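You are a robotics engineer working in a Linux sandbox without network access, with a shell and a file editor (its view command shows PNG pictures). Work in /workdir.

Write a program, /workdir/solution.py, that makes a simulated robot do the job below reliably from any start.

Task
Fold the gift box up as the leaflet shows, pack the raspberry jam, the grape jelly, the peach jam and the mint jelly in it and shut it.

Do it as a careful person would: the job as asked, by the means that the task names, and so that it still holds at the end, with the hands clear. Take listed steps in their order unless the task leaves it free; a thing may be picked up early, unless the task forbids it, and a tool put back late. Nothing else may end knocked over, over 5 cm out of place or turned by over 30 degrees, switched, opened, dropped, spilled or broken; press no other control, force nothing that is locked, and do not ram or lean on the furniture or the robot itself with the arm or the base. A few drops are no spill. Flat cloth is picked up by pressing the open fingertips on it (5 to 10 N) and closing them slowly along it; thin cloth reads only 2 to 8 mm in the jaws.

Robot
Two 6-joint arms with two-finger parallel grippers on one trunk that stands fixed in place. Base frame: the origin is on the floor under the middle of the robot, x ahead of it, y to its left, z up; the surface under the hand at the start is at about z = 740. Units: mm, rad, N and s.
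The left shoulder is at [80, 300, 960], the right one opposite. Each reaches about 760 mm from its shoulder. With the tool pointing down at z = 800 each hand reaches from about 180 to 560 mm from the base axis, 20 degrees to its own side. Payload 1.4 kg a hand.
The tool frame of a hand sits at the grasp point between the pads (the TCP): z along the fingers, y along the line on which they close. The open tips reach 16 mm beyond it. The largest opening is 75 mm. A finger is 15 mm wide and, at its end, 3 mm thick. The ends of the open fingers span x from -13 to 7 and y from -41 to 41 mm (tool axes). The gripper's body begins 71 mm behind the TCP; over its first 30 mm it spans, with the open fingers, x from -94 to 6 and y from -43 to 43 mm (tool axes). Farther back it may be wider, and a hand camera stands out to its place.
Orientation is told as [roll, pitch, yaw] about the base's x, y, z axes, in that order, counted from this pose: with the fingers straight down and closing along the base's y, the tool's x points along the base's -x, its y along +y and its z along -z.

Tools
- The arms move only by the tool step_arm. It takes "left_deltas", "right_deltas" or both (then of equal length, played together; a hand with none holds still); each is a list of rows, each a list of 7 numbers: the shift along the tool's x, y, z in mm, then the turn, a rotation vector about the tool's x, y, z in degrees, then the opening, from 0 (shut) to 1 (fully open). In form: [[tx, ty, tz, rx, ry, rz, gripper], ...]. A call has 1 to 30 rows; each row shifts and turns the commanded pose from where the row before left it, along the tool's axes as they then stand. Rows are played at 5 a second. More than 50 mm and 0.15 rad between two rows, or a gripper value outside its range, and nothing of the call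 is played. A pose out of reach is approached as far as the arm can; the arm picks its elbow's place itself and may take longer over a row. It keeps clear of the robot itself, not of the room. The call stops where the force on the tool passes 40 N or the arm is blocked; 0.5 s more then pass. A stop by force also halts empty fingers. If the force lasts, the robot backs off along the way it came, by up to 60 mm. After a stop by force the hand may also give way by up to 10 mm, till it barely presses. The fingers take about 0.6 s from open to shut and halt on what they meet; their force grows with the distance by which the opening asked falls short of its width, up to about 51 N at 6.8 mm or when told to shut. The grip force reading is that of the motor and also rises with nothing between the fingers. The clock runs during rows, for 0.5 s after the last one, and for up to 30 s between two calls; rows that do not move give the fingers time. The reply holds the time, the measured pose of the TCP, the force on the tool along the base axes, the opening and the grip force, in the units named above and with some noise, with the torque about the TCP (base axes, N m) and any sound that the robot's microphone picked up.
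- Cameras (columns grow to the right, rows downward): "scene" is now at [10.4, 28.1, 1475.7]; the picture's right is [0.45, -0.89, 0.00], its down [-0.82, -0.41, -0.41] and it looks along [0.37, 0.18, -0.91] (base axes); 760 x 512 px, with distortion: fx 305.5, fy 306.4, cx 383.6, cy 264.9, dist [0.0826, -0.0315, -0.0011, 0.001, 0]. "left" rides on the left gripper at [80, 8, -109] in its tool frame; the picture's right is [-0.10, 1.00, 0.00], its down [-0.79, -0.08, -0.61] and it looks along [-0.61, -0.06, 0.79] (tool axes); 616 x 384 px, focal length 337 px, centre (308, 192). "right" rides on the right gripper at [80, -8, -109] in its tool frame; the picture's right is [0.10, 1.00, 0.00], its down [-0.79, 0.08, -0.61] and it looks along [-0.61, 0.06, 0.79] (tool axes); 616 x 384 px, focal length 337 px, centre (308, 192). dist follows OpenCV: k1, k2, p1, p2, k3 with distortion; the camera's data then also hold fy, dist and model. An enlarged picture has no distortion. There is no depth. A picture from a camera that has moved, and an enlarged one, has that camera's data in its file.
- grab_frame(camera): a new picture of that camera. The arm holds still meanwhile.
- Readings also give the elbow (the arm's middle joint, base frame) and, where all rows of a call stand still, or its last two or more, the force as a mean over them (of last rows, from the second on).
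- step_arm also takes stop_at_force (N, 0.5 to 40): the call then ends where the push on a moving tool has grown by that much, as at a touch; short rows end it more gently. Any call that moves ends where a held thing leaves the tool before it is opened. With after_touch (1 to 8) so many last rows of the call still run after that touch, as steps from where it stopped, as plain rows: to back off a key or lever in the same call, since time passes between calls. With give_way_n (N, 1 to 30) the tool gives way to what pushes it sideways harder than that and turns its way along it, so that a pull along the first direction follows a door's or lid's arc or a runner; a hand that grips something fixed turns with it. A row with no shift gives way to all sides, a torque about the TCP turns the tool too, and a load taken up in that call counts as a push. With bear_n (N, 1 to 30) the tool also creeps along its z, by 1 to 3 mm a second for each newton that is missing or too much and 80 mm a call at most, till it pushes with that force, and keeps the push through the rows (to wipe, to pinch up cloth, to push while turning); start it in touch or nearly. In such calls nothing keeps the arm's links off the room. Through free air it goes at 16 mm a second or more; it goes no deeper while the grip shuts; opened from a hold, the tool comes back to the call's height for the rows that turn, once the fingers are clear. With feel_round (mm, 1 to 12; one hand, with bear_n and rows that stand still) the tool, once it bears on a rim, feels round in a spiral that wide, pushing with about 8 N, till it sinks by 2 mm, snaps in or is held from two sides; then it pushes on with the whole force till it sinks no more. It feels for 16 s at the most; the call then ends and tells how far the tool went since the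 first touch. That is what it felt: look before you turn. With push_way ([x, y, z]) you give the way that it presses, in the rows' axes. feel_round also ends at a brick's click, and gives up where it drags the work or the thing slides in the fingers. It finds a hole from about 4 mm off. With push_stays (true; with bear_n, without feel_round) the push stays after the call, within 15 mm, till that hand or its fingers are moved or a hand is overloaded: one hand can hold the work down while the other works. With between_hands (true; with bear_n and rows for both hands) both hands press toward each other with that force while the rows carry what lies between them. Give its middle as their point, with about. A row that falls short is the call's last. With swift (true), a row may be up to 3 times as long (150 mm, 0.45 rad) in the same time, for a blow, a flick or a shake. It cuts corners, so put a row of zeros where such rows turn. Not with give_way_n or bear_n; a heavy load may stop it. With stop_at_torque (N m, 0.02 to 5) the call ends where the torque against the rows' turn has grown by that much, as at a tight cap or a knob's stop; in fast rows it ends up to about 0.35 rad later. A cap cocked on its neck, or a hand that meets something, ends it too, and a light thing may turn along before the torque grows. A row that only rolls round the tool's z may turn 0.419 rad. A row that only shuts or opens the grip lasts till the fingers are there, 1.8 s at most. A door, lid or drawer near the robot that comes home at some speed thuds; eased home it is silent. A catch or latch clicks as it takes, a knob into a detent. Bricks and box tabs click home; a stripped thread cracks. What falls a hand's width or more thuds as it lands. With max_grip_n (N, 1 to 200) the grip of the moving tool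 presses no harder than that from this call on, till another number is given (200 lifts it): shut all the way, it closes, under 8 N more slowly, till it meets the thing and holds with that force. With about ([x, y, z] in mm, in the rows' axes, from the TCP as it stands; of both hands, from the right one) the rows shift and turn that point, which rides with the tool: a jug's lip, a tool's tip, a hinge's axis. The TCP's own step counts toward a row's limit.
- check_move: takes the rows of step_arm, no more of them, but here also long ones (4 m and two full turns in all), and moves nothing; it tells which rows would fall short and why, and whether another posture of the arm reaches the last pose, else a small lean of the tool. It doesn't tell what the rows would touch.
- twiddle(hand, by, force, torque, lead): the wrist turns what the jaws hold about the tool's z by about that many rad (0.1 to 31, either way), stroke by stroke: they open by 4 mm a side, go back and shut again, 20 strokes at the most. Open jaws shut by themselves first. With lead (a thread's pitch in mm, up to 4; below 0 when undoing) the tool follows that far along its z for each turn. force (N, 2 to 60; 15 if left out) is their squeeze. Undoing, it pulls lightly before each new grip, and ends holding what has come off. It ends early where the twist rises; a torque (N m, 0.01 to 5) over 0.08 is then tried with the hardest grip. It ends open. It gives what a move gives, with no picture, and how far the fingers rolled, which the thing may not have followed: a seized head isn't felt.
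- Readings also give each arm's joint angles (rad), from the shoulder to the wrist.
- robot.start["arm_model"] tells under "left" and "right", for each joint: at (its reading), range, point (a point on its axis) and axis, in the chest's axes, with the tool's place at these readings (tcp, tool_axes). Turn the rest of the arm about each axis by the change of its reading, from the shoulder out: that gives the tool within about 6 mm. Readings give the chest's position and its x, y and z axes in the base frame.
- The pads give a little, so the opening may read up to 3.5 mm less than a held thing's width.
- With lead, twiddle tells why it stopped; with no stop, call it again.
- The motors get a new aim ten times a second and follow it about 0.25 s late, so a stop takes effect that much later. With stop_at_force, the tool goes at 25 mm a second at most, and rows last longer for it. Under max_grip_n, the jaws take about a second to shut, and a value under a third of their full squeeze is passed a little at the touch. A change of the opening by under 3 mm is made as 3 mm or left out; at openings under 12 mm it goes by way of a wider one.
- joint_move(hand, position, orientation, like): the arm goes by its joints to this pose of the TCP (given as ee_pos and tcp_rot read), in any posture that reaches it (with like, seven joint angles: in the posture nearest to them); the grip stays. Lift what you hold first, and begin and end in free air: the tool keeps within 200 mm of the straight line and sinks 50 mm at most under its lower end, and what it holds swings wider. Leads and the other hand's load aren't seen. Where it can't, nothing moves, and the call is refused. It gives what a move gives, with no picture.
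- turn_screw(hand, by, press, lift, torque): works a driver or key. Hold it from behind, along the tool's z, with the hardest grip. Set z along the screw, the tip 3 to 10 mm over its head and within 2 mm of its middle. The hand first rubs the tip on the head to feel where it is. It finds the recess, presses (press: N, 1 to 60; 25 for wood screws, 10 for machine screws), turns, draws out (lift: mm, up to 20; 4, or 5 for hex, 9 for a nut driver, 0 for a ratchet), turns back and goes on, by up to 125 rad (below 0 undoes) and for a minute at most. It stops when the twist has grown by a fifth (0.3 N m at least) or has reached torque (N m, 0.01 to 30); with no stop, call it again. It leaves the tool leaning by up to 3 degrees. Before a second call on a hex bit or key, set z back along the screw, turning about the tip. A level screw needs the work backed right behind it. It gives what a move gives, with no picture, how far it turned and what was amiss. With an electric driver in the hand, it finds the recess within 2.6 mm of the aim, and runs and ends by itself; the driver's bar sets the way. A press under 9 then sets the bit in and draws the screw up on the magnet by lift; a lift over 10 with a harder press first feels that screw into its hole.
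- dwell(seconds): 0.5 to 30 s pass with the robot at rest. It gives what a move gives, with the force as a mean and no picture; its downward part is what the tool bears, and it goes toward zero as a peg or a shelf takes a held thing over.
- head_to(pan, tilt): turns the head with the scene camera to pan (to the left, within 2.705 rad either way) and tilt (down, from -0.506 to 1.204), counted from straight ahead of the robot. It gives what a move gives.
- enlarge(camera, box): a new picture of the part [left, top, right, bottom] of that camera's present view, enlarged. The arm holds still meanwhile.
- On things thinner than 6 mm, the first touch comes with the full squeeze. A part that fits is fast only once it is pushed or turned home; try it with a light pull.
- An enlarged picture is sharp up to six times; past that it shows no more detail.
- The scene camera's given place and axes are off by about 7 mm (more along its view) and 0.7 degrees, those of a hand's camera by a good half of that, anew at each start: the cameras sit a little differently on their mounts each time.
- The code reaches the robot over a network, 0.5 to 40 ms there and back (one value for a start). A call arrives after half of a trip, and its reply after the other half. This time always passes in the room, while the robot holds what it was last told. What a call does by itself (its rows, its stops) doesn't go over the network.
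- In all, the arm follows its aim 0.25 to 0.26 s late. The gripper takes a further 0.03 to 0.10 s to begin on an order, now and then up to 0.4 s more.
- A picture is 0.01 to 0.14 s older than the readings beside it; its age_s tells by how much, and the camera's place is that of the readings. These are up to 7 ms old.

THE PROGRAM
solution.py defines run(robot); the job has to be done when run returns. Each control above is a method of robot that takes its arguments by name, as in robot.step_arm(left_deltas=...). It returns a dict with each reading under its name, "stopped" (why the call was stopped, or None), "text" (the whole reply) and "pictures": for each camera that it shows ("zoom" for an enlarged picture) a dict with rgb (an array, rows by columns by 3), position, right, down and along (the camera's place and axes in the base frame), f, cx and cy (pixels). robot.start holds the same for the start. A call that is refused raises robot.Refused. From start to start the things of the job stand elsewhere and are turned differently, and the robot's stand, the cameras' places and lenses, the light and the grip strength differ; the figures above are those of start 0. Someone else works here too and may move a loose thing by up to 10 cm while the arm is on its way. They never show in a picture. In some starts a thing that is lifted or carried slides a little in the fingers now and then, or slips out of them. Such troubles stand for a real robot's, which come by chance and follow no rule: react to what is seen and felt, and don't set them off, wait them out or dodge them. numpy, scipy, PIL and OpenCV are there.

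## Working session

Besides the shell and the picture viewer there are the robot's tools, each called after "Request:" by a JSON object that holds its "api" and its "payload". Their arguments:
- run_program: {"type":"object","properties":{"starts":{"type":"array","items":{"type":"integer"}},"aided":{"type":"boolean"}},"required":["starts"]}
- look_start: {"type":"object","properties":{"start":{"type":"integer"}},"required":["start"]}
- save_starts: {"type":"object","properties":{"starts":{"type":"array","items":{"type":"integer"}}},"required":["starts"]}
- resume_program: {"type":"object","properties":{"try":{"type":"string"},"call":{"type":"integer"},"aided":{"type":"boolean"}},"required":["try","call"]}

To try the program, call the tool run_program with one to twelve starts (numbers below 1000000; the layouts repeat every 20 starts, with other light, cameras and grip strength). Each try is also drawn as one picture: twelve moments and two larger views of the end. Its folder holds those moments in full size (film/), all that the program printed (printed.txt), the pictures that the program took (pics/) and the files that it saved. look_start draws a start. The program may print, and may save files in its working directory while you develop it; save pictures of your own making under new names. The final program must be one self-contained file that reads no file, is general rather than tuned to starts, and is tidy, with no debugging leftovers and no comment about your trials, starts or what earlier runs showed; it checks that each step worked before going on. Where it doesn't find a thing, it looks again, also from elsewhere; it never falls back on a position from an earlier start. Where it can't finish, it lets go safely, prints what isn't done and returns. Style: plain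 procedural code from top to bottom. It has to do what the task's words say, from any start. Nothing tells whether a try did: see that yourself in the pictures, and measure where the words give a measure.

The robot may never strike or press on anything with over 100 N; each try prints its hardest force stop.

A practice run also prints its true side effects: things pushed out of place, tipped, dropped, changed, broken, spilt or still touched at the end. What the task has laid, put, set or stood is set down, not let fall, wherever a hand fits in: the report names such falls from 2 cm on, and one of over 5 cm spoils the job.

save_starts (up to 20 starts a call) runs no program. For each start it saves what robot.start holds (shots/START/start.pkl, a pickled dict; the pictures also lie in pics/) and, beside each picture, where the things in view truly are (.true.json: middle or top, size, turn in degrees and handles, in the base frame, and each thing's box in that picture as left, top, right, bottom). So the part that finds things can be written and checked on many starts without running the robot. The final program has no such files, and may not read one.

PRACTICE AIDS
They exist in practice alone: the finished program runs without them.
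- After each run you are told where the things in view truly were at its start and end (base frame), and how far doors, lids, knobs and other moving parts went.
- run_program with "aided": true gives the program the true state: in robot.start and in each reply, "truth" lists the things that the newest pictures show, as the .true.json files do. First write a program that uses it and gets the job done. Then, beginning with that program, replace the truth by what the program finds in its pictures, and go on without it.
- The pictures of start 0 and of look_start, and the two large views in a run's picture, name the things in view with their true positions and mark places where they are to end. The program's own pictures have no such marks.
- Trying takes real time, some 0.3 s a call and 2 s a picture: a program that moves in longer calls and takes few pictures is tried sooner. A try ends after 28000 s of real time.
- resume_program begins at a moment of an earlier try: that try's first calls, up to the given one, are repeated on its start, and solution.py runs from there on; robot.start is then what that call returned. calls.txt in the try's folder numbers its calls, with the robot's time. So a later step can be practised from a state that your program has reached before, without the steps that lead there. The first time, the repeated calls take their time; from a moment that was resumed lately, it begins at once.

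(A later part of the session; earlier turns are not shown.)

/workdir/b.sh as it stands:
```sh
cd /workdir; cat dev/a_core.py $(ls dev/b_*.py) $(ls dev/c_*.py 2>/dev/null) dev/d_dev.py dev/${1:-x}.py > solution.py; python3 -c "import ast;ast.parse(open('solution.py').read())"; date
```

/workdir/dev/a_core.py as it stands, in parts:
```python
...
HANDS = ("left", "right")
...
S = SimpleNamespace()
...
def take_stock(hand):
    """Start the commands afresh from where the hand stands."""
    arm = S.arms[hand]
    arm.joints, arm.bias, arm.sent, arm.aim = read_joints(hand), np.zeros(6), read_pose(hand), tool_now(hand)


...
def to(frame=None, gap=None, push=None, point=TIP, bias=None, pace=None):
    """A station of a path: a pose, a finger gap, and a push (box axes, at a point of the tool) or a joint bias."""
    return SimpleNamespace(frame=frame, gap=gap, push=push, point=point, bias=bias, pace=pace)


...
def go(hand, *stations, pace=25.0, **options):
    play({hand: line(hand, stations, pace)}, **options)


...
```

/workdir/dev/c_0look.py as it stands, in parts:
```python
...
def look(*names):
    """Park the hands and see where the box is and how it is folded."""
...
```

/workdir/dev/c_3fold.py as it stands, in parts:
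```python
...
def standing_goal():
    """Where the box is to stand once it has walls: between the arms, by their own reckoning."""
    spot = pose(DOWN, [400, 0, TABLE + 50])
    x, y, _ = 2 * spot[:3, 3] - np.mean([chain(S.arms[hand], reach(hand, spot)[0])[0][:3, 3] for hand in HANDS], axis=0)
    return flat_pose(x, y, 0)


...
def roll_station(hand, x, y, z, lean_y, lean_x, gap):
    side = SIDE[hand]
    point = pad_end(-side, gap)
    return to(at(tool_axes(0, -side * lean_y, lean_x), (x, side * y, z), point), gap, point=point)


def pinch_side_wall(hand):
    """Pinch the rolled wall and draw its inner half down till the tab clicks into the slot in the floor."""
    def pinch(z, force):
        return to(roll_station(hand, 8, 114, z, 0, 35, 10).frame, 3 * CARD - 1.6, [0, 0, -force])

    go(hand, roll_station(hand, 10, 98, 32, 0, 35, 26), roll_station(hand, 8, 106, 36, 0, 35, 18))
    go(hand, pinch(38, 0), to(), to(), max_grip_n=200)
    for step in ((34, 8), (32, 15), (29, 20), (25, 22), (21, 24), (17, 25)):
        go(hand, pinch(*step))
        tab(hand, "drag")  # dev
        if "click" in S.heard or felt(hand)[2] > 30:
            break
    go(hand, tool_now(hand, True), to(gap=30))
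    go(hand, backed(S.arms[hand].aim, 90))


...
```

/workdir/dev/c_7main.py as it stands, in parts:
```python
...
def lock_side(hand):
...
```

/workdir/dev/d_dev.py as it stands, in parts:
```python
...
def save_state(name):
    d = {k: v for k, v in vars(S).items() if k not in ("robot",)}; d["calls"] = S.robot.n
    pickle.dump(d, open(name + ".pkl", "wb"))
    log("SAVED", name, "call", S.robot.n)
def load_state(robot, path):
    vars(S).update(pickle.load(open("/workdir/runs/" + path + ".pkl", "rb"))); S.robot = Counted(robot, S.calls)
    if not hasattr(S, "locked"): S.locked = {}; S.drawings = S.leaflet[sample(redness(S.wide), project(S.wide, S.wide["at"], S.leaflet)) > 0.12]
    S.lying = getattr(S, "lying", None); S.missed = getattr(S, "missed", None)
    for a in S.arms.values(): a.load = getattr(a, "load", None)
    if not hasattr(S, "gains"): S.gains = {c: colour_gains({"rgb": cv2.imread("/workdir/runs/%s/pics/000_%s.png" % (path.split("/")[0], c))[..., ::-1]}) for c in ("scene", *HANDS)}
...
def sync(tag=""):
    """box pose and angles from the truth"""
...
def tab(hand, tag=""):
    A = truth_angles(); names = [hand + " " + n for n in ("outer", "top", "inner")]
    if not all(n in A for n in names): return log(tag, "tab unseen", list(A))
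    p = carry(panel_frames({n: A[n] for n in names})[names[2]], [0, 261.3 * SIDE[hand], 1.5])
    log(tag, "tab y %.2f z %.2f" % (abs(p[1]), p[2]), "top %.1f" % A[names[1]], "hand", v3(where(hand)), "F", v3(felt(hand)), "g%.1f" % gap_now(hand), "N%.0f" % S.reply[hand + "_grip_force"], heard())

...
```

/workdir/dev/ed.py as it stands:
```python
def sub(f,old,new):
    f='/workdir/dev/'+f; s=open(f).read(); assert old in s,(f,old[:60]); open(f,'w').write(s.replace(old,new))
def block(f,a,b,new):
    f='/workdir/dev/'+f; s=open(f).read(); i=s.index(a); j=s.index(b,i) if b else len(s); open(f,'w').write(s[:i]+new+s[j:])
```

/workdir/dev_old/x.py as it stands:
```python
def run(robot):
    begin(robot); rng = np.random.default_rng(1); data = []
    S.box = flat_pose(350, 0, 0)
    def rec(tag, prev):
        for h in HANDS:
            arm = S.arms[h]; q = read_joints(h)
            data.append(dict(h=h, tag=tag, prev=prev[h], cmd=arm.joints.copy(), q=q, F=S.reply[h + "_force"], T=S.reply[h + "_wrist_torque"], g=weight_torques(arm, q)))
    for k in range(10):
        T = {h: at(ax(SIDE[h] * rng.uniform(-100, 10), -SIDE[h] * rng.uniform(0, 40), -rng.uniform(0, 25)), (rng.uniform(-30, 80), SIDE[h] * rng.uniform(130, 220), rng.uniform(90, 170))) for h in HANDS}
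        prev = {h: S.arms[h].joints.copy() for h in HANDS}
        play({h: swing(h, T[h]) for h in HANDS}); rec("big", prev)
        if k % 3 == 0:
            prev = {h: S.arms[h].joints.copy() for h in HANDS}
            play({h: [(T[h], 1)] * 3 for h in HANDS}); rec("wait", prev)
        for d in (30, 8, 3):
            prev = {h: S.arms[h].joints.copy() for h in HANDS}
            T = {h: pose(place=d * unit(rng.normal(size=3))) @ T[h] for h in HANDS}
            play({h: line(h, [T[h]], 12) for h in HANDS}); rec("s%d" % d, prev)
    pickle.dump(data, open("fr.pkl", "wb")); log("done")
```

Request:
{"api": "resume_program", "payload": {"try": "070_start101", "call": 357, "aided": true}}

```text
start 101: the program crashed; ended at 514 s after 0 calls; force stops 1, the hardest at 40 N; side effects: none; picture: runs/074_start101/film.png
truly, at the start (base frame, mm): gift box middle [386.0, -7.0, 741.0], turned -81.0 degrees; raspberry jam middle [233.0, 171.0, 761.0], turned -6.0 degrees; gift box inside top [390.0, -6.0, 743.0], turned -81.0 degrees; grape jelly middle [494.0, 248.0, 761.0], turned -177.0 degrees; peach jam middle [329.0, -286.0, 761.0], turned -62.0 degrees; mint jelly middle [290.0, -199.0, 761.0], turned -125.0 degrees; gift box left front ear middle [294.0, 118.0, 741.0], turned to -0.0 degrees (shut 90.0, open 0.0); gift box front wall middle [313.0, -18.0, 741.0], turned to -0.0 degrees (shut 90.0, open 0.0); gift box right front ear middle [335.0, -154.0, 741.0], turned to -0.0 degrees (shut 90.0, open 0.0); gift box left outer wall middle [363.0, 147.0, 741.0], turned to -0.0 degrees (shut 90.0, open 0.0); gift box left wall top middle [358.0, 183.0, 741.0], turned to -0.0 degrees (shut 90.0, open 0.0); gift box left inner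 wall middle [352.0, 217.0, 741.0], turned to -0.0 degrees (shut 90.0, open 0.0); gift box right outer wall middle [409.0, -161.0, 741.0], turned to -0.0 degrees (shut 90.0, open 0.0); gift box left back ear middle [437.0, 140.0, 741.0], turned to 0.0 degrees (shut 90.0, open 0.0); gift box right wall top middle [415.0, -197.0, 741.0], turned to -0.0 degrees (shut 90.0, open 0.0); gift box back wall middle [459.0, 4.0, 741.0], turned to -0.0 degrees (shut 90.0, open 0.0)
truly, at the end (base frame, mm): gift box middle [395.0, 5.0, 741.0], turned -89.0 degrees; raspberry jam middle [441.0, 452.0, 761.0], turned -6.0 degrees; gift box inside top [399.0, 5.0, 743.0], turned -89.0 degrees; grape jelly middle [528.0, 323.0, 761.0], turned -176.0 degrees; peach jam middle [539.0, -310.0, 761.0], turned -62.0 degrees; mint jelly middle [483.0, -440.0, 761.0], turned -126.0 degrees; gift box right inner wall middle [399.0, -222.0, 742.0], turned to 0.6 degrees (shut 90.0, open 0.0); gift box left inner wall middle [390.0, 232.0, 742.0], turned to 0.2 degrees (shut 90.0, open 0.0); gift box right wall top middle [399.0, -187.0, 742.0], turned to 0.6 degrees (shut 90.0, open 0.0); gift box left wall top middle [391.0, 197.0, 742.0], turned to -0.2 degrees (shut 90.0, open 0.0); gift box right front ear middle [351.0, -118.0, 777.0], turned to 81.9 degrees (shut 90.0, open 0.0); gift box right outer wall middle [398.0, -151.0, 742.0], turned to 0.1 degrees (shut 90.0, open 0.0); gift box left front ear middle [346.0, 125.0, 777.0], turned to 84.6 degrees (shut 90.0, open 0.0); gift box left outer wall middle [392.0, 161.0, 742.0], turned to 0.0 degrees (shut 90.0, open 0.0); gift box right lid wing middle [488.0, -128.0, 832.0], turned to 1.3 degrees (shut 90.0, open 0.0); gift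 box right back ear middle [438.0, -117.0, 777.0], turned to 81.4 degrees (shut 90.0, open 0.0)
truly, parts that move: gift box left front ear turns from 90 (shut) to 0 (open) degrees: -0 at the start, -1.4 to 148.1 on the way, 84.6 at the end; gift box front wall turns from 90 (shut) to 0 (open) degrees: -0 at the start, -0 to 119.6 on the way, 52.5 at the end; gift box right front ear turns from 90 (shut) to 0 (open) degrees: -0 at the start, -0.3 to 143.3 on the way, 81.9 at the end; gift box left outer wall turns from 90 (shut) to 0 (open) degrees: -0 at the start, -0 to 3.4 on the way, 0 at the end; gift box left wall top turns from 90 (shut) to 0 (open) degrees: -0 at the start, -0.2 to 2.8 on the way, -0.2 at the end; gift box left inner wall turns from 90 (shut) to 0 (open) degrees: -0 at the start, -0 to 1.7 on the way, 0.2 at the end; gift box right outer wall turns from 90 (shut) to 0 (open) degrees: -0 at the start, -0.3 to 0.6 on the way, 0.1 at the end; gift box left back ear turns from 90 (shut) to 0 (open) degrees: 0 at the start, -4.3 to 146.6 on the way, 83.8 at the end
Traceback (most recent call last):
  File "solution.py", line 2264, in run
    auto_state(robot, "turn_the_left_ears_in0")
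    ~~~~~~~~~~^^^^^^^^^^^^^^^^^^^^^^^^^^^^^^^^^
  File "solution.py", line 2262, in auto_state
    raise RuntimeError("no state")
RuntimeError: no state
```

```bash
cd /workdir && ls -la runs/071_start155/*.pkl | grep -v look_ | awk '{print $5,$9}'; du -sh runs; ls runs | wc -l; for d in runs/0[67]*; do echo -n "$(basename $d):$(ls $d/*.pkl 2>/dev/null | grep -vc look_) "; done
```

```text
3860149 runs/071_start155/cal.pkl
3827750 runs/071_start155/lock_the_left_side_wall0.pkl
3827344 runs/071_start155/lock_the_right_side_wall0.pkl
3824943 runs/071_start155/lock_the_right_side_wall1.pkl
3849970 runs/071_start155/pack_all_the_jars0.pkl
3860913 runs/071_start155/pack_all_the_jars1.pkl
3871079 runs/071_start155/pack_all_the_jars2.pkl
3872088 runs/071_start155/raise_the_front_wall0.pkl
3838853 runs/071_start155/set_the_back_wall_upright0.pkl
2790091 runs/071_start155/shut_the_lid0.pkl
3830966 runs/071_start155/slide_the_blank_into_reach0.pkl
3822590 runs/071_start155/stand_the_jars_aside0.pkl
7.2G	runs
158
060_start50:0 061_start50:1 062_start57:13 062_start58:0 062_start59:19 062_start61:19 062_start63:19 062_start65:12 062_start67:20 062_start70:20 062_start73:11 062_start76:21 063_start57:1 064_start57:5 065_start58:19 065_start65:18 065_start73:19 065_start80:20 065_start82:19 065_start84:20 065_start86:19 065_start88:22 065_start92:19 065_start94:18 065_start95:21 065_start99:18 066_start82:9 067_start82:12 068_start82:0 069_start82:1 070_start101:10 070_start103:12 070_start107:11 070_start109:12 070_start110:11 070_start111:12 070_start116:10 070_start117:11 070_start120:11 070_start125:12 070_start133:11 070_start138:11 071_start142:12 071_start144:12 071_start145:11 071_start146:13 071_start148:11 071_start152:12 071_start154:13 071_start155:12 071_start158:11 071_start159:12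 071_start161:11 071_start167:7 072_start155:0 073_start154:0 074_start101:0 
```

```bash
cd /workdir && cat > /tmp/e.py <<'EOF'
exec(open('/workdir/dev/ed.py').read())
sub('d_dev.py', '''d["calls"] = S.robot.n
''', '''d["calls"] = S.robot.n
    d["reply"] = {k: v for k, v in S.reply.items() if k != "pictures"}
    for a in S.arms.values():
        if a.lens: a.lens = {k: v for k, v in a.lens.items() if k != "rgb"}
''')
EOF
python3 /tmp/e.py; rm -f runs/06[0-4]*/*.pkl runs/0[0-5]*/*.pkl; du -sh runs
cat > dev/x_side.py <<'EOF'
def run(robot):
    d = {410: '071_start155', 482: '071_start154', 514: '070_start101'}[min((410, 482, 514), key=lambda t: abs(t - robot.start["t"]))]
    load_state(robot, d + "/cal"); S.reply = dict(robot.start)
    for h in HANDS: take_stock(h)
    S.box = standing_goal(); sync(); S.angles = {k: v for k, v in S.angles.items() if v > 5}
    S.angles = {"front": 62, "back": 62, **{h + " " + w + " ear": 84 for h in HANDS for w in ("front", "back")}, **S.angles}
    look("front")
    for hand in HANDS[::-1]:
        lock_side(hand)
EOF
sh b.sh x_side
```

```text
3.0G	runs
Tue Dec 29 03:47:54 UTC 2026
```

Request:
{"api": "resume_program", "payload": {"try": "071_start155", "call": 290, "aided": true}}

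```text
start 155: the program ran to its end; ended at 527 s after 83 calls; force stops 0; side effects: none; picture: runs/075_start155/film.png
truly, at the start (base frame, mm): gift box middle [329.0, 17.0, 741.0], turned -72.0 degrees; raspberry jam middle [534.0, 340.0, 761.0], turned 168.0 degrees; gift box inside top [333.0, 18.0, 743.0], turned -72.0 degrees; grape jelly middle [340.0, 365.0, 761.0], turned -9.0 degrees; peach jam middle [577.0, -140.0, 761.0], turned -146.0 degrees; mint jelly middle [504.0, -181.0, 761.0], turned 70.0 degrees; gift box left back ear middle [355.0, 170.0, 741.0], turned to 0.0 degrees (shut 90.0, open 0.0); gift box left outer wall middle [281.0, 165.0, 741.0], turned to -0.0 degrees (shut 90.0, open 0.0); gift box left wall top middle [270.0, 199.0, 741.0], turned to -0.0 degrees (shut 90.0, open 0.0); gift box left inner wall middle [259.0, 233.0, 741.0], turned to -0.0 degrees (shut 90.0, open 0.0); gift box left lid wing middle [425.0, 190.0, 741.0], turned to 0.0 degrees (shut 90.0, open 0.0); gift box left front ear middle [218.0, 126.0, 741.0], turned to -0.0 degrees (shut 90.0, open 0.0); gift box back wall middle [399.0, 39.0, 741.0], turned to -0.0 degrees (shut 90.0, open 0.0); gift box lid middle [468.0, 62.0, 741.0], turned to -0.0 degrees (shut 90.0, open 0.0); gift box front wall middle [259.0, -6.0, 741.0], turned to -0.0 degrees (shut 90.0, open 0.0); gift box tuck flap middle [534.0, 83.0, 741.0], turned to -0.0 degrees (shut 90.0, open 0.0)
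truly, at the end (base frame, mm): gift box middle [395.0, 4.0, 741.0], turned -91.0 degrees; raspberry jam middle [534.0, 340.0, 761.0], turned 168.0 degrees; gift box inside top [399.0, 4.0, 743.0], turned -91.0 degrees; grape jelly middle [405.0, 446.0, 761.0], turned -9.0 degrees; peach jam middle [538.0, -317.0, 761.0], turned -146.0 degrees; mint jelly middle [449.0, -448.0, 761.0], turned 70.0 degrees; gift box left wall top middle [396.0, 124.0, 806.0], turned to 93.8 degrees (shut 90.0, open 0.0); gift box right wall top middle [394.0, -116.0, 806.0], turned to 94.4 degrees (shut 90.0, open 0.0); gift box left front ear middle [373.0, 124.0, 772.0], turned to 89.3 degrees (shut 90.0, open 0.0); gift box left outer wall middle [396.0, 127.0, 774.0], turned to 89.6 degrees (shut 90.0, open 0.0); gift box right front ear middle [371.0, -116.0, 772.0], turned to 89.3 degrees (shut 90.0, open 0.0); gift box right outer wall middle [394.0, -120.0, 774.0], turned to 89.6 degrees (shut 90.0, open 0.0); gift box left inner wall middle [396.0, 120.0, 774.0], turned to 85.6 degrees (shut 90.0, open 0.0); gift box right inner wall middle [394.0, -113.0, 774.0], turned to 84.9 degrees (shut 90.0, open 0.0); gift box right lid wing middle [482.0, -132.0, 834.0], turned to 0.6 degrees (shut 90.0, open 0.0); gift box left lid wing middle [484.0, 138.0, 834.0], turned to 1.2 degrees (shut 90.0, open 0.0)
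truly, parts that move: gift box left back ear turns from 90 (shut) to 0 (open) degrees: 0 at the start, 0 to 90 on the way, 89.1 at the end; gift box left outer wall turns from 90 (shut) to 0 (open) degrees: -0 at the start, -0 to 90.4 on the way, 89.6 at the end; gift box left wall top turns from 90 (shut) to 0 (open) degrees: -0 at the start, -0.2 to 99.8 on the way, 93.8 at the end; gift box left inner wall turns from 90 (shut) to 0 (open) degrees: -0 at the start, -0 to 111.1 on the way, 85.6 at the end; gift box left lid wing turns from 90 (shut) to 0 (open) degrees: 0 at the start, 0 to 1.2 on the way, 1.2 at the end; gift box left front ear turns from 90 (shut) to 0 (open) degrees: -0 at the start, -0 to 90.3 on the way, 89.3 at the end; gift box back wall turns from 90 (shut) to 0 (open) degrees: -0 at the start, -0 to 63 on the way, 63 at the end; gift box lid turns from 90 (shut) to 0 (open) degrees: -0 at the start, -0 to 1 on the way, 0.4 at the end
```

```bash
cd /workdir && d=$(ls -d runs/* | tail -1); echo $d; grep -E "tab|=====|TROUBLE|STOP|LOOK" $d/log.txt | cut -c1-150
```

```text
runs/075_start155
 409.5 LOOK 404,0,0 true 401,0,0 front=65 back=64
 409.5 ===== lock the right side wall 0
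 441.9 drag tab y 117.01 z 2.59 top 70.3 hand 0,-122,31 F 0,1,2 g8.6 N31 
 442.9 drag tab y 117.11 z 2.55 top 70.7 hand -1,-122,26 F 0,1,6 g8.8 N31 
 443.6 drag tab y 117.11 z 2.53 top 70.9 hand -2,-121,24 F -1,1,23 g8.8 N32 
 444.4 drag tab y 116.97 z 2.46 top 71.5 hand -4,-124,19 F -4,0,25 g8.8 N32 
 445.1 drag tab y 117.07 z 1.48 top 79.7 hand -5,-124,17 F -6,0,33 g9.1 N33 heard: click
 453.8 LOOK 403,2,-2 true 399,1,-1 front=90 back=64 RO=89(90) RT=83(80) RI=97(99)
 461.7 rim tab y 116.05 z -0.22 top 94.8 hand -2,-114,66 F 0,1,14 g23.9 N0 
 465.9 LOOK 402,2,-2 true 399,1,-1 front=90 back=64 RO=89(90) RT=83(94) RI=97(85)
 465.9 ===== lock the left side wall 0
 498.6 STOP stopped in row 2 (left hand): the held thing left the tool; the commanded pose is now the measured one
 501.4 drag tab y 117.07 z 2.74 top 69.0 hand 1,119,31 F 2,-2,2 g8.6 N34 
 502.4 drag tab y 117.05 z 2.70 top 69.3 hand 1,118,30 F 0,0,17 g8.6 N35 
 503.1 drag tab y 117.05 z 2.68 top 69.5 hand -2,122,25 F -2,0,27 g8.6 N35 
 503.9 drag tab y 116.98 z 2.14 top 74.3 hand -2,123,23 F -7,1,36 g8.8 N35 
 513.0 LOOK 399,4,-1 true 395,4,-1 front=90 back=64 LO=91(90) LT=83(77) LI=97(102) RT=83(94) RI=97(85)
 522.5 rim tab y 116.05 z -0.11 top 93.7 hand 1,114,68 F 2,-1,14 g24.2 N0 heard: click
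 527.4 LOOK 399,4,-1 true 395,4,-1 front=90 back=64 LO=90(90) LT=83(94) LI=97(86) RT=83(94) RI=97(85)
```

```bash
cd /workdir && cat >> dev/x_side.py <<'EOF'

_pinch = pinch_side_wall
def pinch_side_wall(hand):
    go(hand, roll_station(hand, 10, 98, 32, 0, 35, 26), roll_station(hand, 8, 106, 36, 0, 35, 18))
    f = roll_station(hand, 8, 114, 38, 0, 35, 10).frame
    for g in (11.5, 10.5, 9.5, 8.5, 7.5):
        go(hand, to(f, g), to(), to(), max_grip_n=200); tab(hand, "try %.1f" % g)
        go(hand, to(f, 15), to())
    _pinch(hand)
EOF
sed -i 's/3 \* CARD - 1.6, \[0, 0, -force\]/3 * CARD + 0.5, [0, 0, -force]/' dev/c_3fold.py; sh b.sh x_side
```

```text
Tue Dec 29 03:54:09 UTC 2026
```

Request:
{"api": "resume_program", "payload": {"try": "071_start155", "call": 290, "aided": true}}

```text
start 155: the program ran to its end; ended at 546 s after 97 calls; force stops 0; side effects: none; picture: runs/076_start155/film.png
truly, at the start (base frame, mm): gift box middle [329.0, 17.0, 741.0], turned -72.0 degrees; raspberry jam middle [534.0, 340.0, 761.0], turned 168.0 degrees; gift box inside top [333.0, 18.0, 743.0], turned -72.0 degrees; grape jelly middle [340.0, 365.0, 761.0], turned -9.0 degrees; peach jam middle [577.0, -140.0, 761.0], turned -146.0 degrees; mint jelly middle [504.0, -181.0, 761.0], turned 70.0 degrees; gift box left back ear middle [355.0, 170.0, 741.0], turned to 0.0 degrees (shut 90.0, open 0.0); gift box left outer wall middle [281.0, 165.0, 741.0], turned to -0.0 degrees (shut 90.0, open 0.0); gift box left wall top middle [270.0, 199.0, 741.0], turned to -0.0 degrees (shut 90.0, open 0.0); gift box left inner wall middle [259.0, 233.0, 741.0], turned to -0.0 degrees (shut 90.0, open 0.0); gift box left lid wing middle [425.0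, 190.0, 741.0], turned to 0.0 degrees (shut 90.0, open 0.0); gift box left front ear middle [218.0, 126.0, 741.0], turned to -0.0 degrees (shut 90.0, open 0.0); gift box back wall middle [399.0, 39.0, 741.0], turned to -0.0 degrees (shut 90.0, open 0.0); gift box lid middle [468.0, 62.0, 741.0], turned to -0.0 degrees (shut 90.0, open 0.0); gift box front wall middle [259.0, -6.0, 741.0], turned to -0.0 degrees (shut 90.0, open 0.0); gift box tuck flap middle [534.0, 83.0, 741.0], turned to -0.0 degrees (shut 90.0, open 0.0)
truly, at the end (base frame, mm): gift box middle [399.0, 1.0, 741.0], turned -90.0 degrees; raspberry jam middle [534.0, 340.0, 761.0], turned 168.0 degrees; gift box inside top [403.0, 1.0, 743.0], turned -90.0 degrees; grape jelly middle [405.0, 446.0, 761.0], turned -9.0 degrees; peach jam middle [538.0, -317.0, 761.0], turned -146.0 degrees; mint jelly middle [449.0, -448.0, 761.0], turned 70.0 degrees; gift box right wall top middle [400.0, -119.0, 806.0], turned to 91.9 degrees (shut 90.0, open 0.0); gift box left wall top middle [399.0, 122.0, 806.0], turned to 90.7 degrees (shut 90.0, open 0.0); gift box left front ear middle [376.0, 121.0, 772.0], turned to 89.3 degrees (shut 90.0, open 0.0); gift box right front ear middle [376.0, -119.0, 772.0], turned to 89.3 degrees (shut 90.0, open 0.0); gift box right outer wall middle [400.0, -122.0, 774.0], turned to 89.6 degrees (shut 90.0, open 0.0); gift box left outer wall middle [399.0, 125.0, 774.0], turned to 89.6 degrees (shut 90.0, open 0.0); gift box right inner wall middle [400.0, -115.0, 775.0], turned to 87.4 degrees (shut 90.0, open 0.0); gift box left inner wall middle [399.0, 118.0, 775.0], turned to 88.7 degrees (shut 90.0, open 0.0); gift box right lid wing middle [487.0, -133.0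, 834.0], turned to 0.6 degrees (shut 90.0, open 0.0); gift box left lid wing middle [486.0, 136.0, 834.0], turned to 1.2 degrees (shut 90.0, open 0.0)
truly, parts that move: gift box left back ear turns from 90 (shut) to 0 (open) degrees: 0 at the start, 0 to 90 on the way, 89.1 at the end; gift box left outer wall turns from 90 (shut) to 0 (open) degrees: -0 at the start, -0 to 90.4 on the way, 89.6 at the end; gift box left wall top turns from 90 (shut) to 0 (open) degrees: -0 at the start, -0.2 to 98.3 on the way, 90.7 at the end; gift box left inner wall turns from 90 (shut) to 0 (open) degrees: -0 at the start, -0 to 111.1 on the way, 88.7 at the end; gift box left lid wing turns from 90 (shut) to 0 (open) degrees: 0 at the start, 0 to 1.2 on the way, 1.2 at the end; gift box left front ear turns from 90 (shut) to 0 (open) degrees: -0 at the start, -0 to 90.1 on the way, 89.3 at the end; gift box back wall turns from 90 (shut) to 0 (open) degrees: -0 at the start, -0 to 63.7 on the way, 63.7 at the end; gift box lid turns from 90 (shut) to 0 (open) degrees: -0 at the start, -0 to 1 on the way, 0.4 at the end
```

```bash
cd /workdir; d=$(ls -d runs/* | tail -1); echo $d; grep -E "tab|=====|TROUBLE|STOP" $d/log.txt | cut -c1-150; nproc; uptime
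```

```text
runs/076_start155
 409.5 ===== lock the right side wall 0
 442.0 STOP stopped in row 3 (right hand): the held thing left the tool; the commanded pose is now the measured one
 443.2 try 11.5 tab y 115.73 z 1.76 top 78.0 hand 6,-121,37 F 0,0,0 g11.2 N0 
 445.5 try 10.5 tab y 115.70 z 1.62 top 79.2 hand 7,-120,39 F 0,0,0 g10.4 N0 
 448.0 try 9.5 tab y 116.95 z 1.51 top 80.0 hand 7,-121,38 F -1,-1,0 g9.6 N6 
 450.3 try 8.5 tab y 117.05 z 1.41 top 80.9 hand 7,-121,39 F 0,0,0 g8.8 N32 heard: click
 452.6 try 7.5 tab y 117.04 z 1.34 top 81.5 hand 8,-120,39 F -1,-1,0 g8.8 N36 
 455.8 STOP stopped in row 3 (right hand): the held thing left the tool; the commanded pose is now the measured one
 457.6 drag tab y 116.91 z 1.27 top 82.1 hand 5,-118,32 F 0,-1,5 g9.9 N4 
 473.6 rim tab y 115.69 z 0.12 top 92.0 hand 1,-115,66 F 1,1,17 g23.7 N0 
 477.7 ===== lock the left side wall 0
 510.2 try 11.5 tab y 112.66 z 2.86 top 69.6 hand 4,119,36 F 1,-1,-2 g11.4 N2 
 512.7 STOP stopped in row 3 (left hand): the held thing left the tool; the commanded pose is now the measured one
 514.0 try 10.5 tab y 114.05 z 2.78 top 69.5 hand 5,120,36 F 0,0,-1 g10.7 N3 
 516.5 try 9.5 tab y 114.63 z 2.75 top 69.1 hand 7,119,38 F -1,1,1 g10.1 N5 
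 519.0 try 8.5 tab y 117.01 z 2.57 top 70.5 hand 8,119,38 F -1,0,1 g8.8 N26 
 521.5 try 7.5 tab y 117.07 z 2.74 top 69.0 hand 10,119,39 F 0,0,0 g8.6 N31 
 526.2 drag tab y 117.05 z 1.40 top 81.0 hand 9,119,34 F -1,-1,11 g9.6 N9 heard: click
 542.3 rim tab y 115.81 z 0.19 top 90.7 hand 0,115,68 F 1,-1,15 g23.7 N0 
2
 03:59:52 up  1:22,  0 users,  load average: 0.10, 0.08, 0.01
```

```bash
cd /workdir && cat > /tmp/e.py <<'EOF'
exec(open('/workdir/dev/ed.py').read())
sub('c_3fold.py', '''    """Pinch the rolled wall and draw its inner half down till the tab clicks into the slot in the floor."""
''', '''    """Pinch the rolled wall and draw its inner half down till the tab clicks into the slot in the floor.

    The fingers stop just short of the three layers of card, so that the outer one can slide.
    """
''')
EOF
python3 /tmp/e.py; sh b.sh; sed -n '/^def pinch_side_wall/,/^def press_rim/p' dev/c_3fold.py; cat dev/x.py
```

```text
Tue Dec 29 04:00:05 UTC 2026
def pinch_side_wall(hand):
    """Pinch the rolled wall and draw its inner half down till the tab clicks into the slot in the floor.

    The fingers stop just short of the three layers of card, so that the outer one can slide.
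    """
    def pinch(z, force):
        return to(roll_station(hand, 8, 114, z, 0, 35, 10).frame, 3 * CARD + 0.5, [0, 0, -force])

    go(hand, roll_station(hand, 10, 98, 32, 0, 35, 26), roll_station(hand, 8, 106, 36, 0, 35, 18))
    go(hand, pinch(38, 0), to(), to(), max_grip_n=200)
    for step in ((34, 8), (32, 15), (29, 20), (25, 22), (21, 24), (17, 25)):
        go(hand, pinch(*step))
        tab(hand, "drag")  # dev
        if "click" in S.heard or felt(hand)[2] > 30:
            break
    go(hand, tool_now(hand, True), to(gap=30))
    go(hand, backed(S.arms[hand].aim, 90))


def press_rim(hand):
def run(robot):
    begin(Counted(robot))
    work_through(STEPS)
```

Request:
{"api": "run_program", "payload": {"starts": [167,155,154,146,125,163,169,170,171,173,176,177], "aided": true}}

```text
start 167: the program ran to its end; ended at 829 s after 558 calls; force stops 0; side effects: none; picture: runs/077_start167/film.png
truly, at the start (base frame, mm): gift box middle [282.0, 65.0, 741.0], turned -102.0 degrees; raspberry jam middle [348.0, 387.0, 761.0], turned 171.0 degrees; gift box inside top [286.0, 64.0, 743.0], turned -102.0 degrees; grape jelly middle [305.0, 500.0, 761.0], turned 26.0 degrees; peach jam middle [377.0, -333.0, 761.0], turned 11.0 degrees; mint jelly middle [436.0, -209.0, 761.0], turned -59.0 degrees; gift box left wall top middle [321.0, 252.0, 741.0], turned to -0.0 degrees (shut 90.0, open 0.0); gift box left outer wall middle [314.0, 217.0, 741.0], turned to -0.0 degrees (shut 90.0, open 0.0); gift box left inner wall middle [328.0, 287.0, 741.0], turned to -0.0 degrees (shut 90.0, open 0.0); gift box left front ear middle [239.0, 214.0, 741.0], turned to -0.0 degrees (shut 90.0, open 0.0); gift box left back ear middle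 [381.0, 185.0, 741.0], turned to 0.0 degrees (shut 90.0, open 0.0); gift box left lid wing middle [451.0, 167.0, 741.0], turned to 0.0 degrees (shut 90.0, open 0.0); gift box front wall middle [210.0, 79.0, 741.0], turned to -0.0 degrees (shut 90.0, open 0.0); gift box back wall middle [355.0, 50.0, 741.0], turned to -0.0 degrees (shut 90.0, open 0.0); gift box lid middle [426.0, 35.0, 741.0], turned to -0.0 degrees (shut 90.0, open 0.0); gift box right inner wall middle [236.0, -158.0, 741.0], turned to -0.0 degrees (shut 90.0, open 0.0)
truly, at the end (base frame, mm): gift box middle [392.0, 13.0, 741.0], turned -89.0 degrees; gift box left wall top middle [390.0, 133.0, 806.0], turned to 91.3 degrees (shut 90.0, open 0.0); gift box left front ear middle [366.0, 132.0, 772.0], turned to 89.3 degrees (shut 90.0, open 0.0); gift box left outer wall middle [390.0, 136.0, 774.0], turned to 89.6 degrees (shut 90.0, open 0.0); gift box left inner wall middle [390.0, 129.0, 775.0], turned to 88.1 degrees (shut 90.0, open 0.0); gift box left lid wing middle [393.0, 124.0, 782.0], turned to 91.6 degrees (shut 90.0, open 0.0); gift box right wall top middle [394.0, -107.0, 806.0], turned to 91.4 degrees (shut 90.0, open 0.0); gift box right front ear middle [370.0, -108.0, 772.0], turned to 89.3 degrees (shut 90.0, open 0.0); gift box right outer wall middle [394.0, -111.0, 774.0], turned to 89.6 degrees (shut 90.0, open 0.0); gift box right inner wall middle [394.0, -104.0, 775.0], turned to 88.0 degrees (shut 90.0, open 0.0); gift box right lid wing middle [397.0, -98.0, 782.0], turned to 93.4 degrees (shut 90.0, open 0.0)
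truly, parts that move: gift box left wall top turns from 90 (shut) to 0 (open) degrees: -0 at the start, -0.2 to 99.9 on the way, 91.3 at the end; gift box left outer wall turns from 90 (shut) to 0 (open) degrees: -0 at the start, -0 to 90.4 on the way, 89.6 at the end; gift box left inner wall turns from 90 (shut) to 0 (open) degrees: -0 at the start, -0 to 110.1 on the way, 88.1 at the end; gift box left front ear turns from 90 (shut) to 0 (open) degrees: -0 at the start, -0.5 to 151 on the way, 89.3 at the end; gift box left back ear turns from 90 (shut) to 0 (open) degrees: 0 at the start, -4.2 to 148.5 on the way, 89.3 at the end; gift box left lid wing turns from 90 (shut) to 0 (open) degrees: 0 at the start, 0 to 159.7 on the way, 91.6 at the end; gift box front wall turns from 90 (shut) to 0 (open) degrees: -0 at the start, -0 to 121.7 on the way, 89.2 at the end; gift box back wall turns from 90 (shut) to 0 (open) degrees: -0 at the start, -0 to 137.5 on the way, 91.2 at the end
The box is folded, packed and shut.

start 155: the program ran to its end; ended at 863 s after 600 calls; force stops 0; side effects: none; picture: runs/077_start155/film.png
truly, at the start (base frame, mm): gift box middle [329.0, 17.0, 741.0], turned -72.0 degrees; raspberry jam middle [534.0, 340.0, 761.0], turned 168.0 degrees; gift box inside top [333.0, 18.0, 743.0], turned -72.0 degrees; grape jelly middle [340.0, 365.0, 761.0], turned -9.0 degrees; peach jam middle [577.0, -140.0, 761.0], turned -146.0 degrees; mint jelly middle [504.0, -181.0, 761.0], turned 70.0 degrees; gift box left back ear middle [355.0, 170.0, 741.0], turned to 0.0 degrees (shut 90.0, open 0.0); gift box left outer wall middle [281.0, 165.0, 741.0], turned to -0.0 degrees (shut 90.0, open 0.0); gift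 box left wall top middle [270.0, 199.0, 741.0], turned to -0.0 degrees (shut 90.0, open 0.0); gift box left inner wall middle [259.0, 233.0, 741.0], turned to -0.0 degrees (shut 90.0, open 0.0); gift box left lid wing middle [425.0, 190.0, 741.0], turned to 0.0 degrees (shut 90.0, open 0.0); gift box left front ear middle [218.0, 126.0, 741.0], turned to -0.0 degrees (shut 90.0, open 0.0); gift box back wall middle [399.0, 39.0, 741.0], turned to -0.0 degrees (shut 90.0, open 0.0); gift box lid middle [468.0, 62.0, 741.0], turned to -0.0 degrees (shut 90.0, open 0.0); gift box front wall middle [259.0, -6.0, 741.0], turned to -0.0 degrees (shut 90.0, open 0.0); gift box tuck flap middle [534.0, 83.0, 741.0], turned to -0.0 degrees (shut 90.0, open 0.0)
truly, at the end (base frame, mm): gift box middle [399.0, -1.0, 741.0], turned -91.0 degrees; gift box right wall top middle [396.0, -121.0, 806.0], turned to 91.6 degrees (shut 90.0, open 0.0); gift box left wall top middle [401.0, 119.0, 806.0], turned to 92.4 degrees (shut 90.0, open 0.0); gift box right front ear middle [372.0, -121.0, 772.0], turned to 89.3 degrees (shut 90.0, open 0.0); gift box left front ear middle [377.0, 119.0, 772.0], turned to 89.3 degrees (shut 90.0, open 0.0); gift box right outer wall middle [396.0, -125.0, 774.0], turned to 89.6 degrees (shut 90.0, open 0.0); gift box left outer wall middle [401.0, 122.0, 774.0], turned to 89.6 degrees (shut 90.0, open 0.0); gift box right inner wall middle [396.0, -118.0, 775.0], turned to 87.7 degrees (shut 90.0, open 0.0); gift box right lid wing middle [399.0, -112.0, 782.0], turned to 92.8 degrees (shut 90.0, open 0.0); gift box left inner wall middle [401.0, 115.0, 775.0], turned to 87.0 degrees (shut 90.0, open 0.0); gift box left lid wing middle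 [404.0, 110.0, 782.0], turned to 93.0 degrees (shut 90.0, open 0.0)
truly, parts that move: gift box left back ear turns from 90 (shut) to 0 (open) degrees: 0 at the start, -3.7 to 143 on the way, 89.3 at the end; gift box left outer wall turns from 90 (shut) to 0 (open) degrees: -0 at the start, -0 to 90.4 on the way, 89.6 at the end; gift box left wall top turns from 90 (shut) to 0 (open) degrees: -0 at the start, -0.2 to 99.8 on the way, 92.4 at the end; gift box left inner wall turns from 90 (shut) to 0 (open) degrees: -0 at the start, -0 to 110.1 on the way, 87 at the end; gift box left lid wing turns from 90 (shut) to 0 (open) degrees: 0 at the start, 0 to 161.3 on the way, 93 at the end; gift box left front ear turns from 90 (shut) to 0 (open) degrees: -0 at the start, -0 to 146.8 on the way, 89.3 at the end; gift box back wall turns from 90 (shut) to 0 (open) degrees: -0 at the start, -0 to 137.1 on the way, 91.2 at the end; gift box lid turns from 90 (shut) to 0 (open) degrees: -0 at the start, -0.9 to 91.5 on the way, 91.2 at the end
The box is folded, packed and shut.

start 154: the program ran to its end; ended at 891 s after 614 calls; force stops 1, the hardest at 41 N; side effects: none; picture: runs/077_start154/film.png
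truly, at the start (base frame, mm): gift box middle [249.0, 4.0, 741.0], turned -90.0 degrees; raspberry jam middle [377.0, 286.0, 761.0], turned -110.0 degrees; gift box inside top [253.0, 4.0, 743.0], turned -90.0 degrees; grape jelly middle [468.0, 369.0, 761.0], turned -137.0 degrees; peach jam middle [262.0, -307.0, 761.0], turned 82.0 degrees; mint jelly middle [375.0, -251.0, 761.0], turned 91.0 degrees; gift box right back ear middle [320.0, -134.0, 741.0], turned to 0.0 degrees (shut 90.0, open 0.0); gift box back wall middle [323.0, 4.0, 741.0], turned to -0.0 degrees (shut 90.0, open 0.0); gift box right lid wing middle [393.0, -131.0, 741.0], turned to 0.0 degrees (shut 90.0, open 0.0); gift box right outer wall middle [248.0, -152.0, 741.0], turned to -0.0 degrees (shut 90.0, open 0.0); gift box left back ear middle [321.0, 141.0, 741.0], turned to 0.0 degrees (shut 90.0, open 0.0); gift box lid middle [395.0, 3.0, 741.0], turned to -0.0 degrees (shut 90.0, open 0.0); gift box left outer wall middle [249.0, 160.0, 741.0], turned to -0.0 degrees (shut 90.0, open 0.0); gift box right wall top middle [248.0, -188.0, 741.0], turned to -0.0 degrees (shut 90.0, open 0.0); gift box left wall top middle [250.0, 196.0, 741.0], turned to -0.0 degrees (shut 90.0, open 0.0); gift box left lid wing middle [394.0, 138.0, 741.0], turned to 0.0 degrees (shut 90.0, open 0.0)
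truly, at the end (base frame, mm): gift box middle [402.0, 3.0, 741.0], turned -90.0 degrees; gift box right wall top middle [402.0, -117.0, 806.0], turned to 94.1 degrees (shut 90.0, open 0.0); gift box right front ear middle [378.0, -117.0, 772.0], turned to 89.3 degrees (shut 90.0, open 0.0); gift box left wall top middle [402.0, 124.0, 806.0], turned to 93.0 degrees (shut 90.0, open 0.0); gift box left front ear middle [378.0, 124.0, 772.0], turned to 89.3 degrees (shut 90.0, open 0.0); gift box right outer wall middle [402.0, -120.0, 774.0], turned to 89.6 degrees (shut 90.0, open 0.0); gift box right inner wall middle [402.0, -113.0, 774.0], turned to 85.2 degrees (shut 90.0, open 0.0); gift box left outer wall middle [402.0, 127.0, 774.0], turned to 89.6 degrees (shut 90.0, open 0.0); gift box right lid wing middle [405.0, -107.0, 782.0], turned to 92.8 degrees (shut 90.0, open 0.0); gift box left inner wall middle [402.0, 120.0, 775.0], turned to 86.3 degrees (shut 90.0, open 0.0); gift box left lid wing middle [405.0, 115.0, 782.0], turned to 92.4 degrees (shut 90.0, open 0.0)
truly, parts that move: gift box right back ear turns from 90 (shut) to 0 (open) degrees: 0 at the start, -1.2 to 140.6 on the way, 89.3 at the end; gift box back wall turns from 90 (shut) to 0 (open) degrees: -0 at the start, -0.3 to 137.1 on the way, 91.2 at the end; gift box right lid wing turns from 90 (shut) to 0 (open) degrees: 0 at the start, 0 to 162 on the way, 92.8 at the end; gift box right outer wall turns from 90 (shut) to 0 (open) degrees: -0 at the start, -0.4 to 90.4 on the way, 89.6 at the end; gift box left back ear turns from 90 (shut) to 0 (open) degrees: 0 at the start, -3.6 to 144.2 on the way, 89.3 at the end; gift box lid turns from 90 (shut) to 0 (open) degrees: -0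 at the start, -2 to 91.5 on the way, 91.3 at the end; gift box left outer wall turns from 90 (shut) to 0 (open) degrees: -0 at the start, -0 to 90.4 on the way, 89.6 at the end; gift box right wall top turns from 90 (shut) to 0 (open) degrees: -0 at the start, -0 to 99.9 on the way, 94.1 at the end
The box is folded, packed and shut.

start 146: the program ran to its end; ended at 871 s after 597 calls; force stops 3, the hardest at 40 N; side effects: none; picture: runs/077_start146/film.png
truly, at the start (base frame, mm): gift box middle [290.0, -7.0, 741.0], turned -73.0 degrees; raspberry jam middle [471.0, 367.0, 761.0], turned 112.0 degrees; gift box inside top [294.0, -6.0, 743.0], turned -73.0 degrees; grape jelly middle [318.0, 366.0, 761.0], turned 137.0 degrees; peach jam middle [308.0, -328.0, 761.0], turned -141.0 degrees; mint jelly middle [514.0, -288.0, 761.0], turned 169.0 degrees; gift box right wall top middle [346.0, -190.0, 741.0], turned to -0.0 degrees (shut 90.0, open 0.0); gift box right outer wall middle [336.0, -156.0, 741.0], turned to -0.0 degrees (shut 90.0, open 0.0); gift box right inner wall middle [357.0, -224.0, 741.0], turned to -0.0 degrees (shut 90.0, open 0.0); gift box right back ear middle [400.0, -117.0, 741.0], turned to 0.0 degrees (shut 90.0, open 0.0); gift box right front ear middle [262.0, -160.0, 741.0], turned to -0.0 degrees (shut 90.0, open 0.0); gift box right lid wing middle [468.0, -93.0, 741.0], turned to 0.0 degrees (shut 90.0, open 0.0); gift box left back ear middle [319.0, 146.0, 741.0], turned to 0.0 degrees (shut 90.0, open 0.0); gift box left outer wall middle [245.0, 142.0, 741.0], turned to -0.0 degrees (shut 90.0, open 0.0); gift box left wall top middle [234.0, 177.0, 741.0], turned to -0.0 degrees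 (shut 90.0, open 0.0); gift box left inner wall middle [224.0, 210.0, 741.0], turned to -0.0 degrees (shut 90.0, open 0.0)
truly, at the end (base frame, mm): gift box middle [396.0, 0.0, 741.0], turned -91.0 degrees; gift box right wall top middle [394.0, -121.0, 806.0], turned to 93.6 degrees (shut 90.0, open 0.0); gift box right front ear middle [370.0, -120.0, 772.0], turned to 89.3 degrees (shut 90.0, open 0.0); gift box right outer wall middle [394.0, -124.0, 774.0], turned to 89.6 degrees (shut 90.0, open 0.0); gift box left wall top middle [397.0, 120.0, 806.0], turned to 92.6 degrees (shut 90.0, open 0.0); gift box right inner wall middle [394.0, -117.0, 774.0], turned to 85.8 degrees (shut 90.0, open 0.0); gift box left front ear middle [373.0, 120.0, 772.0], turned to 89.3 degrees (shut 90.0, open 0.0); gift box right lid wing middle [397.0, -111.0, 782.0], turned to 93.4 degrees (shut 90.0, open 0.0); gift box left outer wall middle [397.0, 123.0, 774.0], turned to 89.6 degrees (shut 90.0, open 0.0); gift box left inner wall middle [397.0, 116.0, 775.0], turned to 86.7 degrees (shut 90.0, open 0.0); gift box left lid wing middle [400.0, 110.0, 782.0], turned to 93.5 degrees (shut 90.0, open 0.0)
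truly, parts that move: gift box right wall top turns from 90 (shut) to 0 (open) degrees: -0 at the start, -0 to 100 on the way, 93.6 at the end; gift box right outer wall turns from 90 (shut) to 0 (open) degrees: -0 at the start, -0 to 90.4 on the way, 89.6 at the end; gift box right inner wall turns from 90 (shut) to 0 (open) degrees: -0 at the start, -0 to 110.9 on the way, 85.8 at the end; gift box right back ear turns from 90 (shut) to 0 (open) degrees: 0 at the start, -1.1 to 143.5 on the way, 89.3 at the end; gift box right front ear turns from 90 (shut) to 0 (open) degrees: -0 at the start, -0.3 to 143.8 on the way, 89.3 at the end; gift box right lid wing turns from 90 (shut) to 0 (open) degrees: 0 at the start, 0 to 161.7 on the way, 93.4 at the end; gift box left back ear turns from 90 (shut) to 0 (open) degrees: 0 at the start, -4.4 to 143.8 on the way, 89.3 at the end; gift box left outer wall turns from 90 (shut) to 0 (open) degrees: -0 at the start, -0 to 90.4 on the way, 89.6 at the end
The box is folded, packed and shut.

start 125: the program ran to its end; ended at 850 s after 571 calls; force stops 0; side effects: none; picture: runs/077_start125/film.png
truly, at the start (base frame, mm): gift box middle [297.0, -25.0, 741.0], turned -98.0 degrees; raspberry jam middle [268.0, 458.0, 761.0], turned 55.0 degrees; gift box inside top [301.0, -25.0, 743.0], turned -98.0 degrees; grape jelly middle [505.0, 234.0, 761.0], turned -112.0 degrees; peach jam middle [289.0, -346.0, 761.0], turned -87.0 degrees; mint jelly middle [463.0, -201.0, 761.0], turned -110.0 degrees; gift box right outer wall middle [276.0, -179.0, 741.0], turned to -0.0 degrees (shut 90.0, open 0.0); gift box right back ear middle [350.0, -171.0, 741.0], turned to 0.0 degrees (shut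 90.0, open 0.0); gift box right wall top middle [271.0, -215.0, 741.0], turned to -0.0 degrees (shut 90.0, open 0.0); gift box right front ear middle [207.0, -151.0, 741.0], turned to -0.0 degrees (shut 90.0, open 0.0); gift box right inner wall middle [266.0, -249.0, 741.0], turned to -0.0 degrees (shut 90.0, open 0.0); gift box back wall middle [371.0, -35.0, 741.0], turned to -0.0 degrees (shut 90.0, open 0.0); gift box right lid wing middle [422.0, -178.0, 741.0], turned to 0.0 degrees (shut 90.0, open 0.0); gift box front wall middle [224.0, -14.0, 741.0], turned to -0.0 degrees (shut 90.0, open 0.0); gift box lid middle [442.0, -45.0, 741.0], turned to -0.0 degrees (shut 90.0, open 0.0); gift box tuck flap middle [510.0, -54.0, 741.0], turned to -0.0 degrees (shut 90.0, open 0.0)
truly, at the end (base frame, mm): gift box middle [391.0, 6.0, 741.0], turned -90.0 degrees; gift box left wall top middle [390.0, 126.0, 806.0], turned to 92.7 degrees (shut 90.0, open 0.0); gift box left front ear middle [366.0, 126.0, 772.0], turned to 89.3 degrees (shut 90.0, open 0.0); gift box left outer wall middle [390.0, 130.0, 774.0], turned to 89.6 degrees (shut 90.0, open 0.0); gift box left inner wall middle [390.0, 122.0, 775.0], turned to 86.7 degrees (shut 90.0, open 0.0); gift box left lid wing middle [393.0, 117.0, 782.0], turned to 92.8 degrees (shut 90.0, open 0.0); gift box right wall top middle [391.0, -114.0, 806.0], turned to 93.3 degrees (shut 90.0, open 0.0); gift box right front ear middle [367.0, -114.0, 772.0], turned to 89.3 degrees (shut 90.0, open 0.0); gift box right outer wall middle [391.0, -118.0, 774.0], turned to 89.6 degrees (shut 90.0, open 0.0); gift box right inner wall middle [391.0, -110.0, 774.0], turned to 86.1 degrees (shut 90.0, open 0.0);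 gift box right lid wing middle [394.0, -104.0, 782.0], turned to 93.8 degrees (shut 90.0, open 0.0)
truly, parts that move: gift box right outer wall turns from 90 (shut) to 0 (open) degrees: -0 at the start, -0 to 90.4 on the way, 89.6 at the end; gift box right back ear turns from 90 (shut) to 0 (open) degrees: 0 at the start, -1.1 to 142.7 on the way, 89.3 at the end; gift box right wall top turns from 90 (shut) to 0 (open) degrees: -0 at the start, -0 to 99.9 on the way, 93.3 at the end; gift box right front ear turns from 90 (shut) to 0 (open) degrees: -0 at the start, -0 to 145.1 on the way, 89.3 at the end; gift box right inner wall turns from 90 (shut) to 0 (open) degrees: -0 at the start, -0 to 110.6 on the way, 86.1 at the end; gift box back wall turns from 90 (shut) to 0 (open) degrees: -0 at the start, -0 to 137.6 on the way, 91.2 at the end; gift box right lid wing turns from 90 (shut) to 0 (open) degrees: 0 at the start, 0 to 162.5 on the way, 93.8 at the end; gift box front wall turns from 90 (shut) to 0 (open) degrees: -0 at the start, -0 to 131 on the way, 89.2 at the end
The box is folded, packed and shut.

start 163: the program ran to its end; ended at 848 s after 566 calls; force stops 0; side effects: none; picture: runs/077_start163/film.png
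truly, at the start (base frame, mm): gift box middle [373.0, -78.0, 741.0], turned -110.0 degrees; raspberry jam middle [591.0, 128.0, 761.0], turned -79.0 degrees; gift box inside top [377.0, -79.0, 743.0], turned -110.0 degrees; grape jelly middle [482.0, 219.0, 761.0], turned 138.0 degrees; peach jam middle [539.0, -353.0, 761.0], turned 23.0 degrees; mint jelly middle [360.0, -374.0, 761.0], turned 57.0 degrees; gift box right outer wall middle [320.0, -224.0, 741.0], turned to -0.0 degrees (shut 90.0, open 0.0); gift box right wall top middle [307.0, -258.0, 741.0], turned to -0.0 degrees (shut 90.0, open 0.0); gift box right back ear middle [394.0, -232.0, 741.0], turned to 0.0 degrees (shut 90.0, open 0.0); gift box right front ear middle [258.0, -183.0, 741.0], turned to -0.0 degrees (shut 90.0, open 0.0); gift box right inner wall middle [295.0, -291.0, 741.0], turned to -0.0 degrees (shut 90.0, open 0.0); gift box right lid wing middle [463.0, -254.0, 741.0], turned to 0.0 degrees (shut 90.0, open 0.0); gift box back wall middle [443.0, -103.0, 741.0], turned to -0.0 degrees (shut 90.0, open 0.0); gift box front wall middle [304.0, -53.0, 741.0], turned to -0.0 degrees (shut 90.0, open 0.0); gift box lid middle [511.0, -128.0, 741.0], turned to -0.0 degrees (shut 90.0, open 0.0); gift box tuck flap middle [575.0, -152.0, 741.0], turned to -0.0 degrees (shut 90.0, open 0.0)
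truly, at the end (base frame, mm): gift box middle [410.0, 4.0, 741.0], turned -89.0 degrees; gift box left wall top middle [409.0, 124.0, 806.0], turned to 92.6 degrees (shut 90.0, open 0.0); gift box left front ear middle [385.0, 124.0, 772.0], turned to 89.3 degrees (shut 90.0, open 0.0); gift box left outer wall middle [409.0, 128.0, 774.0], turned to 89.6 degrees (shut 90.0, open 0.0); gift box right wall top middle [411.0, -116.0, 806.0], turned to 93.9 degrees (shut 90.0, open 0.0); gift box left inner wall middle [409.0, 121.0, 775.0], turned to 86.7 degrees (shut 90.0, open 0.0); gift box right front ear middle [387.0, -116.0, 772.0], turned to 89.3 degrees (shut 90.0, open 0.0); gift box left lid wing middle [412.0, 115.0, 782.0], turned to 92.7 degrees (shut 90.0, open 0.0); gift box right outer wall middle [411.0, -119.0, 774.0], turned to 89.6 degrees (shut 90.0, open 0.0); gift box right inner wall middle [411.0, -112.0, 774.0], turned to 85.5 degrees (shut 90.0, open 0.0); gift box right lid wing middle [414.0, -107.0, 782.0], turned to 92.2 degrees (shut 90.0, open 0.0)
truly, parts that move: gift box right outer wall turns from 90 (shut) to 0 (open) degrees: -0 at the start, -0.2 to 90.4 on the way, 89.6 at the end; gift box right wall top turns from 90 (shut) to 0 (open) degrees: -0 at the start, -0 to 100.1 on the way, 93.9 at the end; gift box right back ear turns from 90 (shut) to 0 (open) degrees: 0 at the start, -1.1 to 143 on the way, 89.3 at the end; gift box right front ear turns from 90 (shut) to 0 (open) degrees: -0 at the start, -0 to 144.8 on the way, 89.3 at the end; gift box right inner wall turns from 90 (shut) to 0 (open) degrees: -0 at the start, -0.1 to 110.1 on the way, 85.5 at the end; gift box right lid wing turns from 90 (shut) to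 0 (open) degrees: 0 at the start, 0 to 161 on the way, 92.2 at the end; gift box back wall turns from 90 (shut) to 0 (open) degrees: -0 at the start, -0 to 138.2 on the way, 91.2 at the end; gift box front wall turns from 90 (shut) to 0 (open) degrees: -0 at the start, -0 to 131.9 on the way, 89.2 at the end
The box is folded, packed and shut.

start 169: the program ran to its end; ended at 910 s after 631 calls; force stops 0; side effects: none; picture: runs/077_start169/film.png
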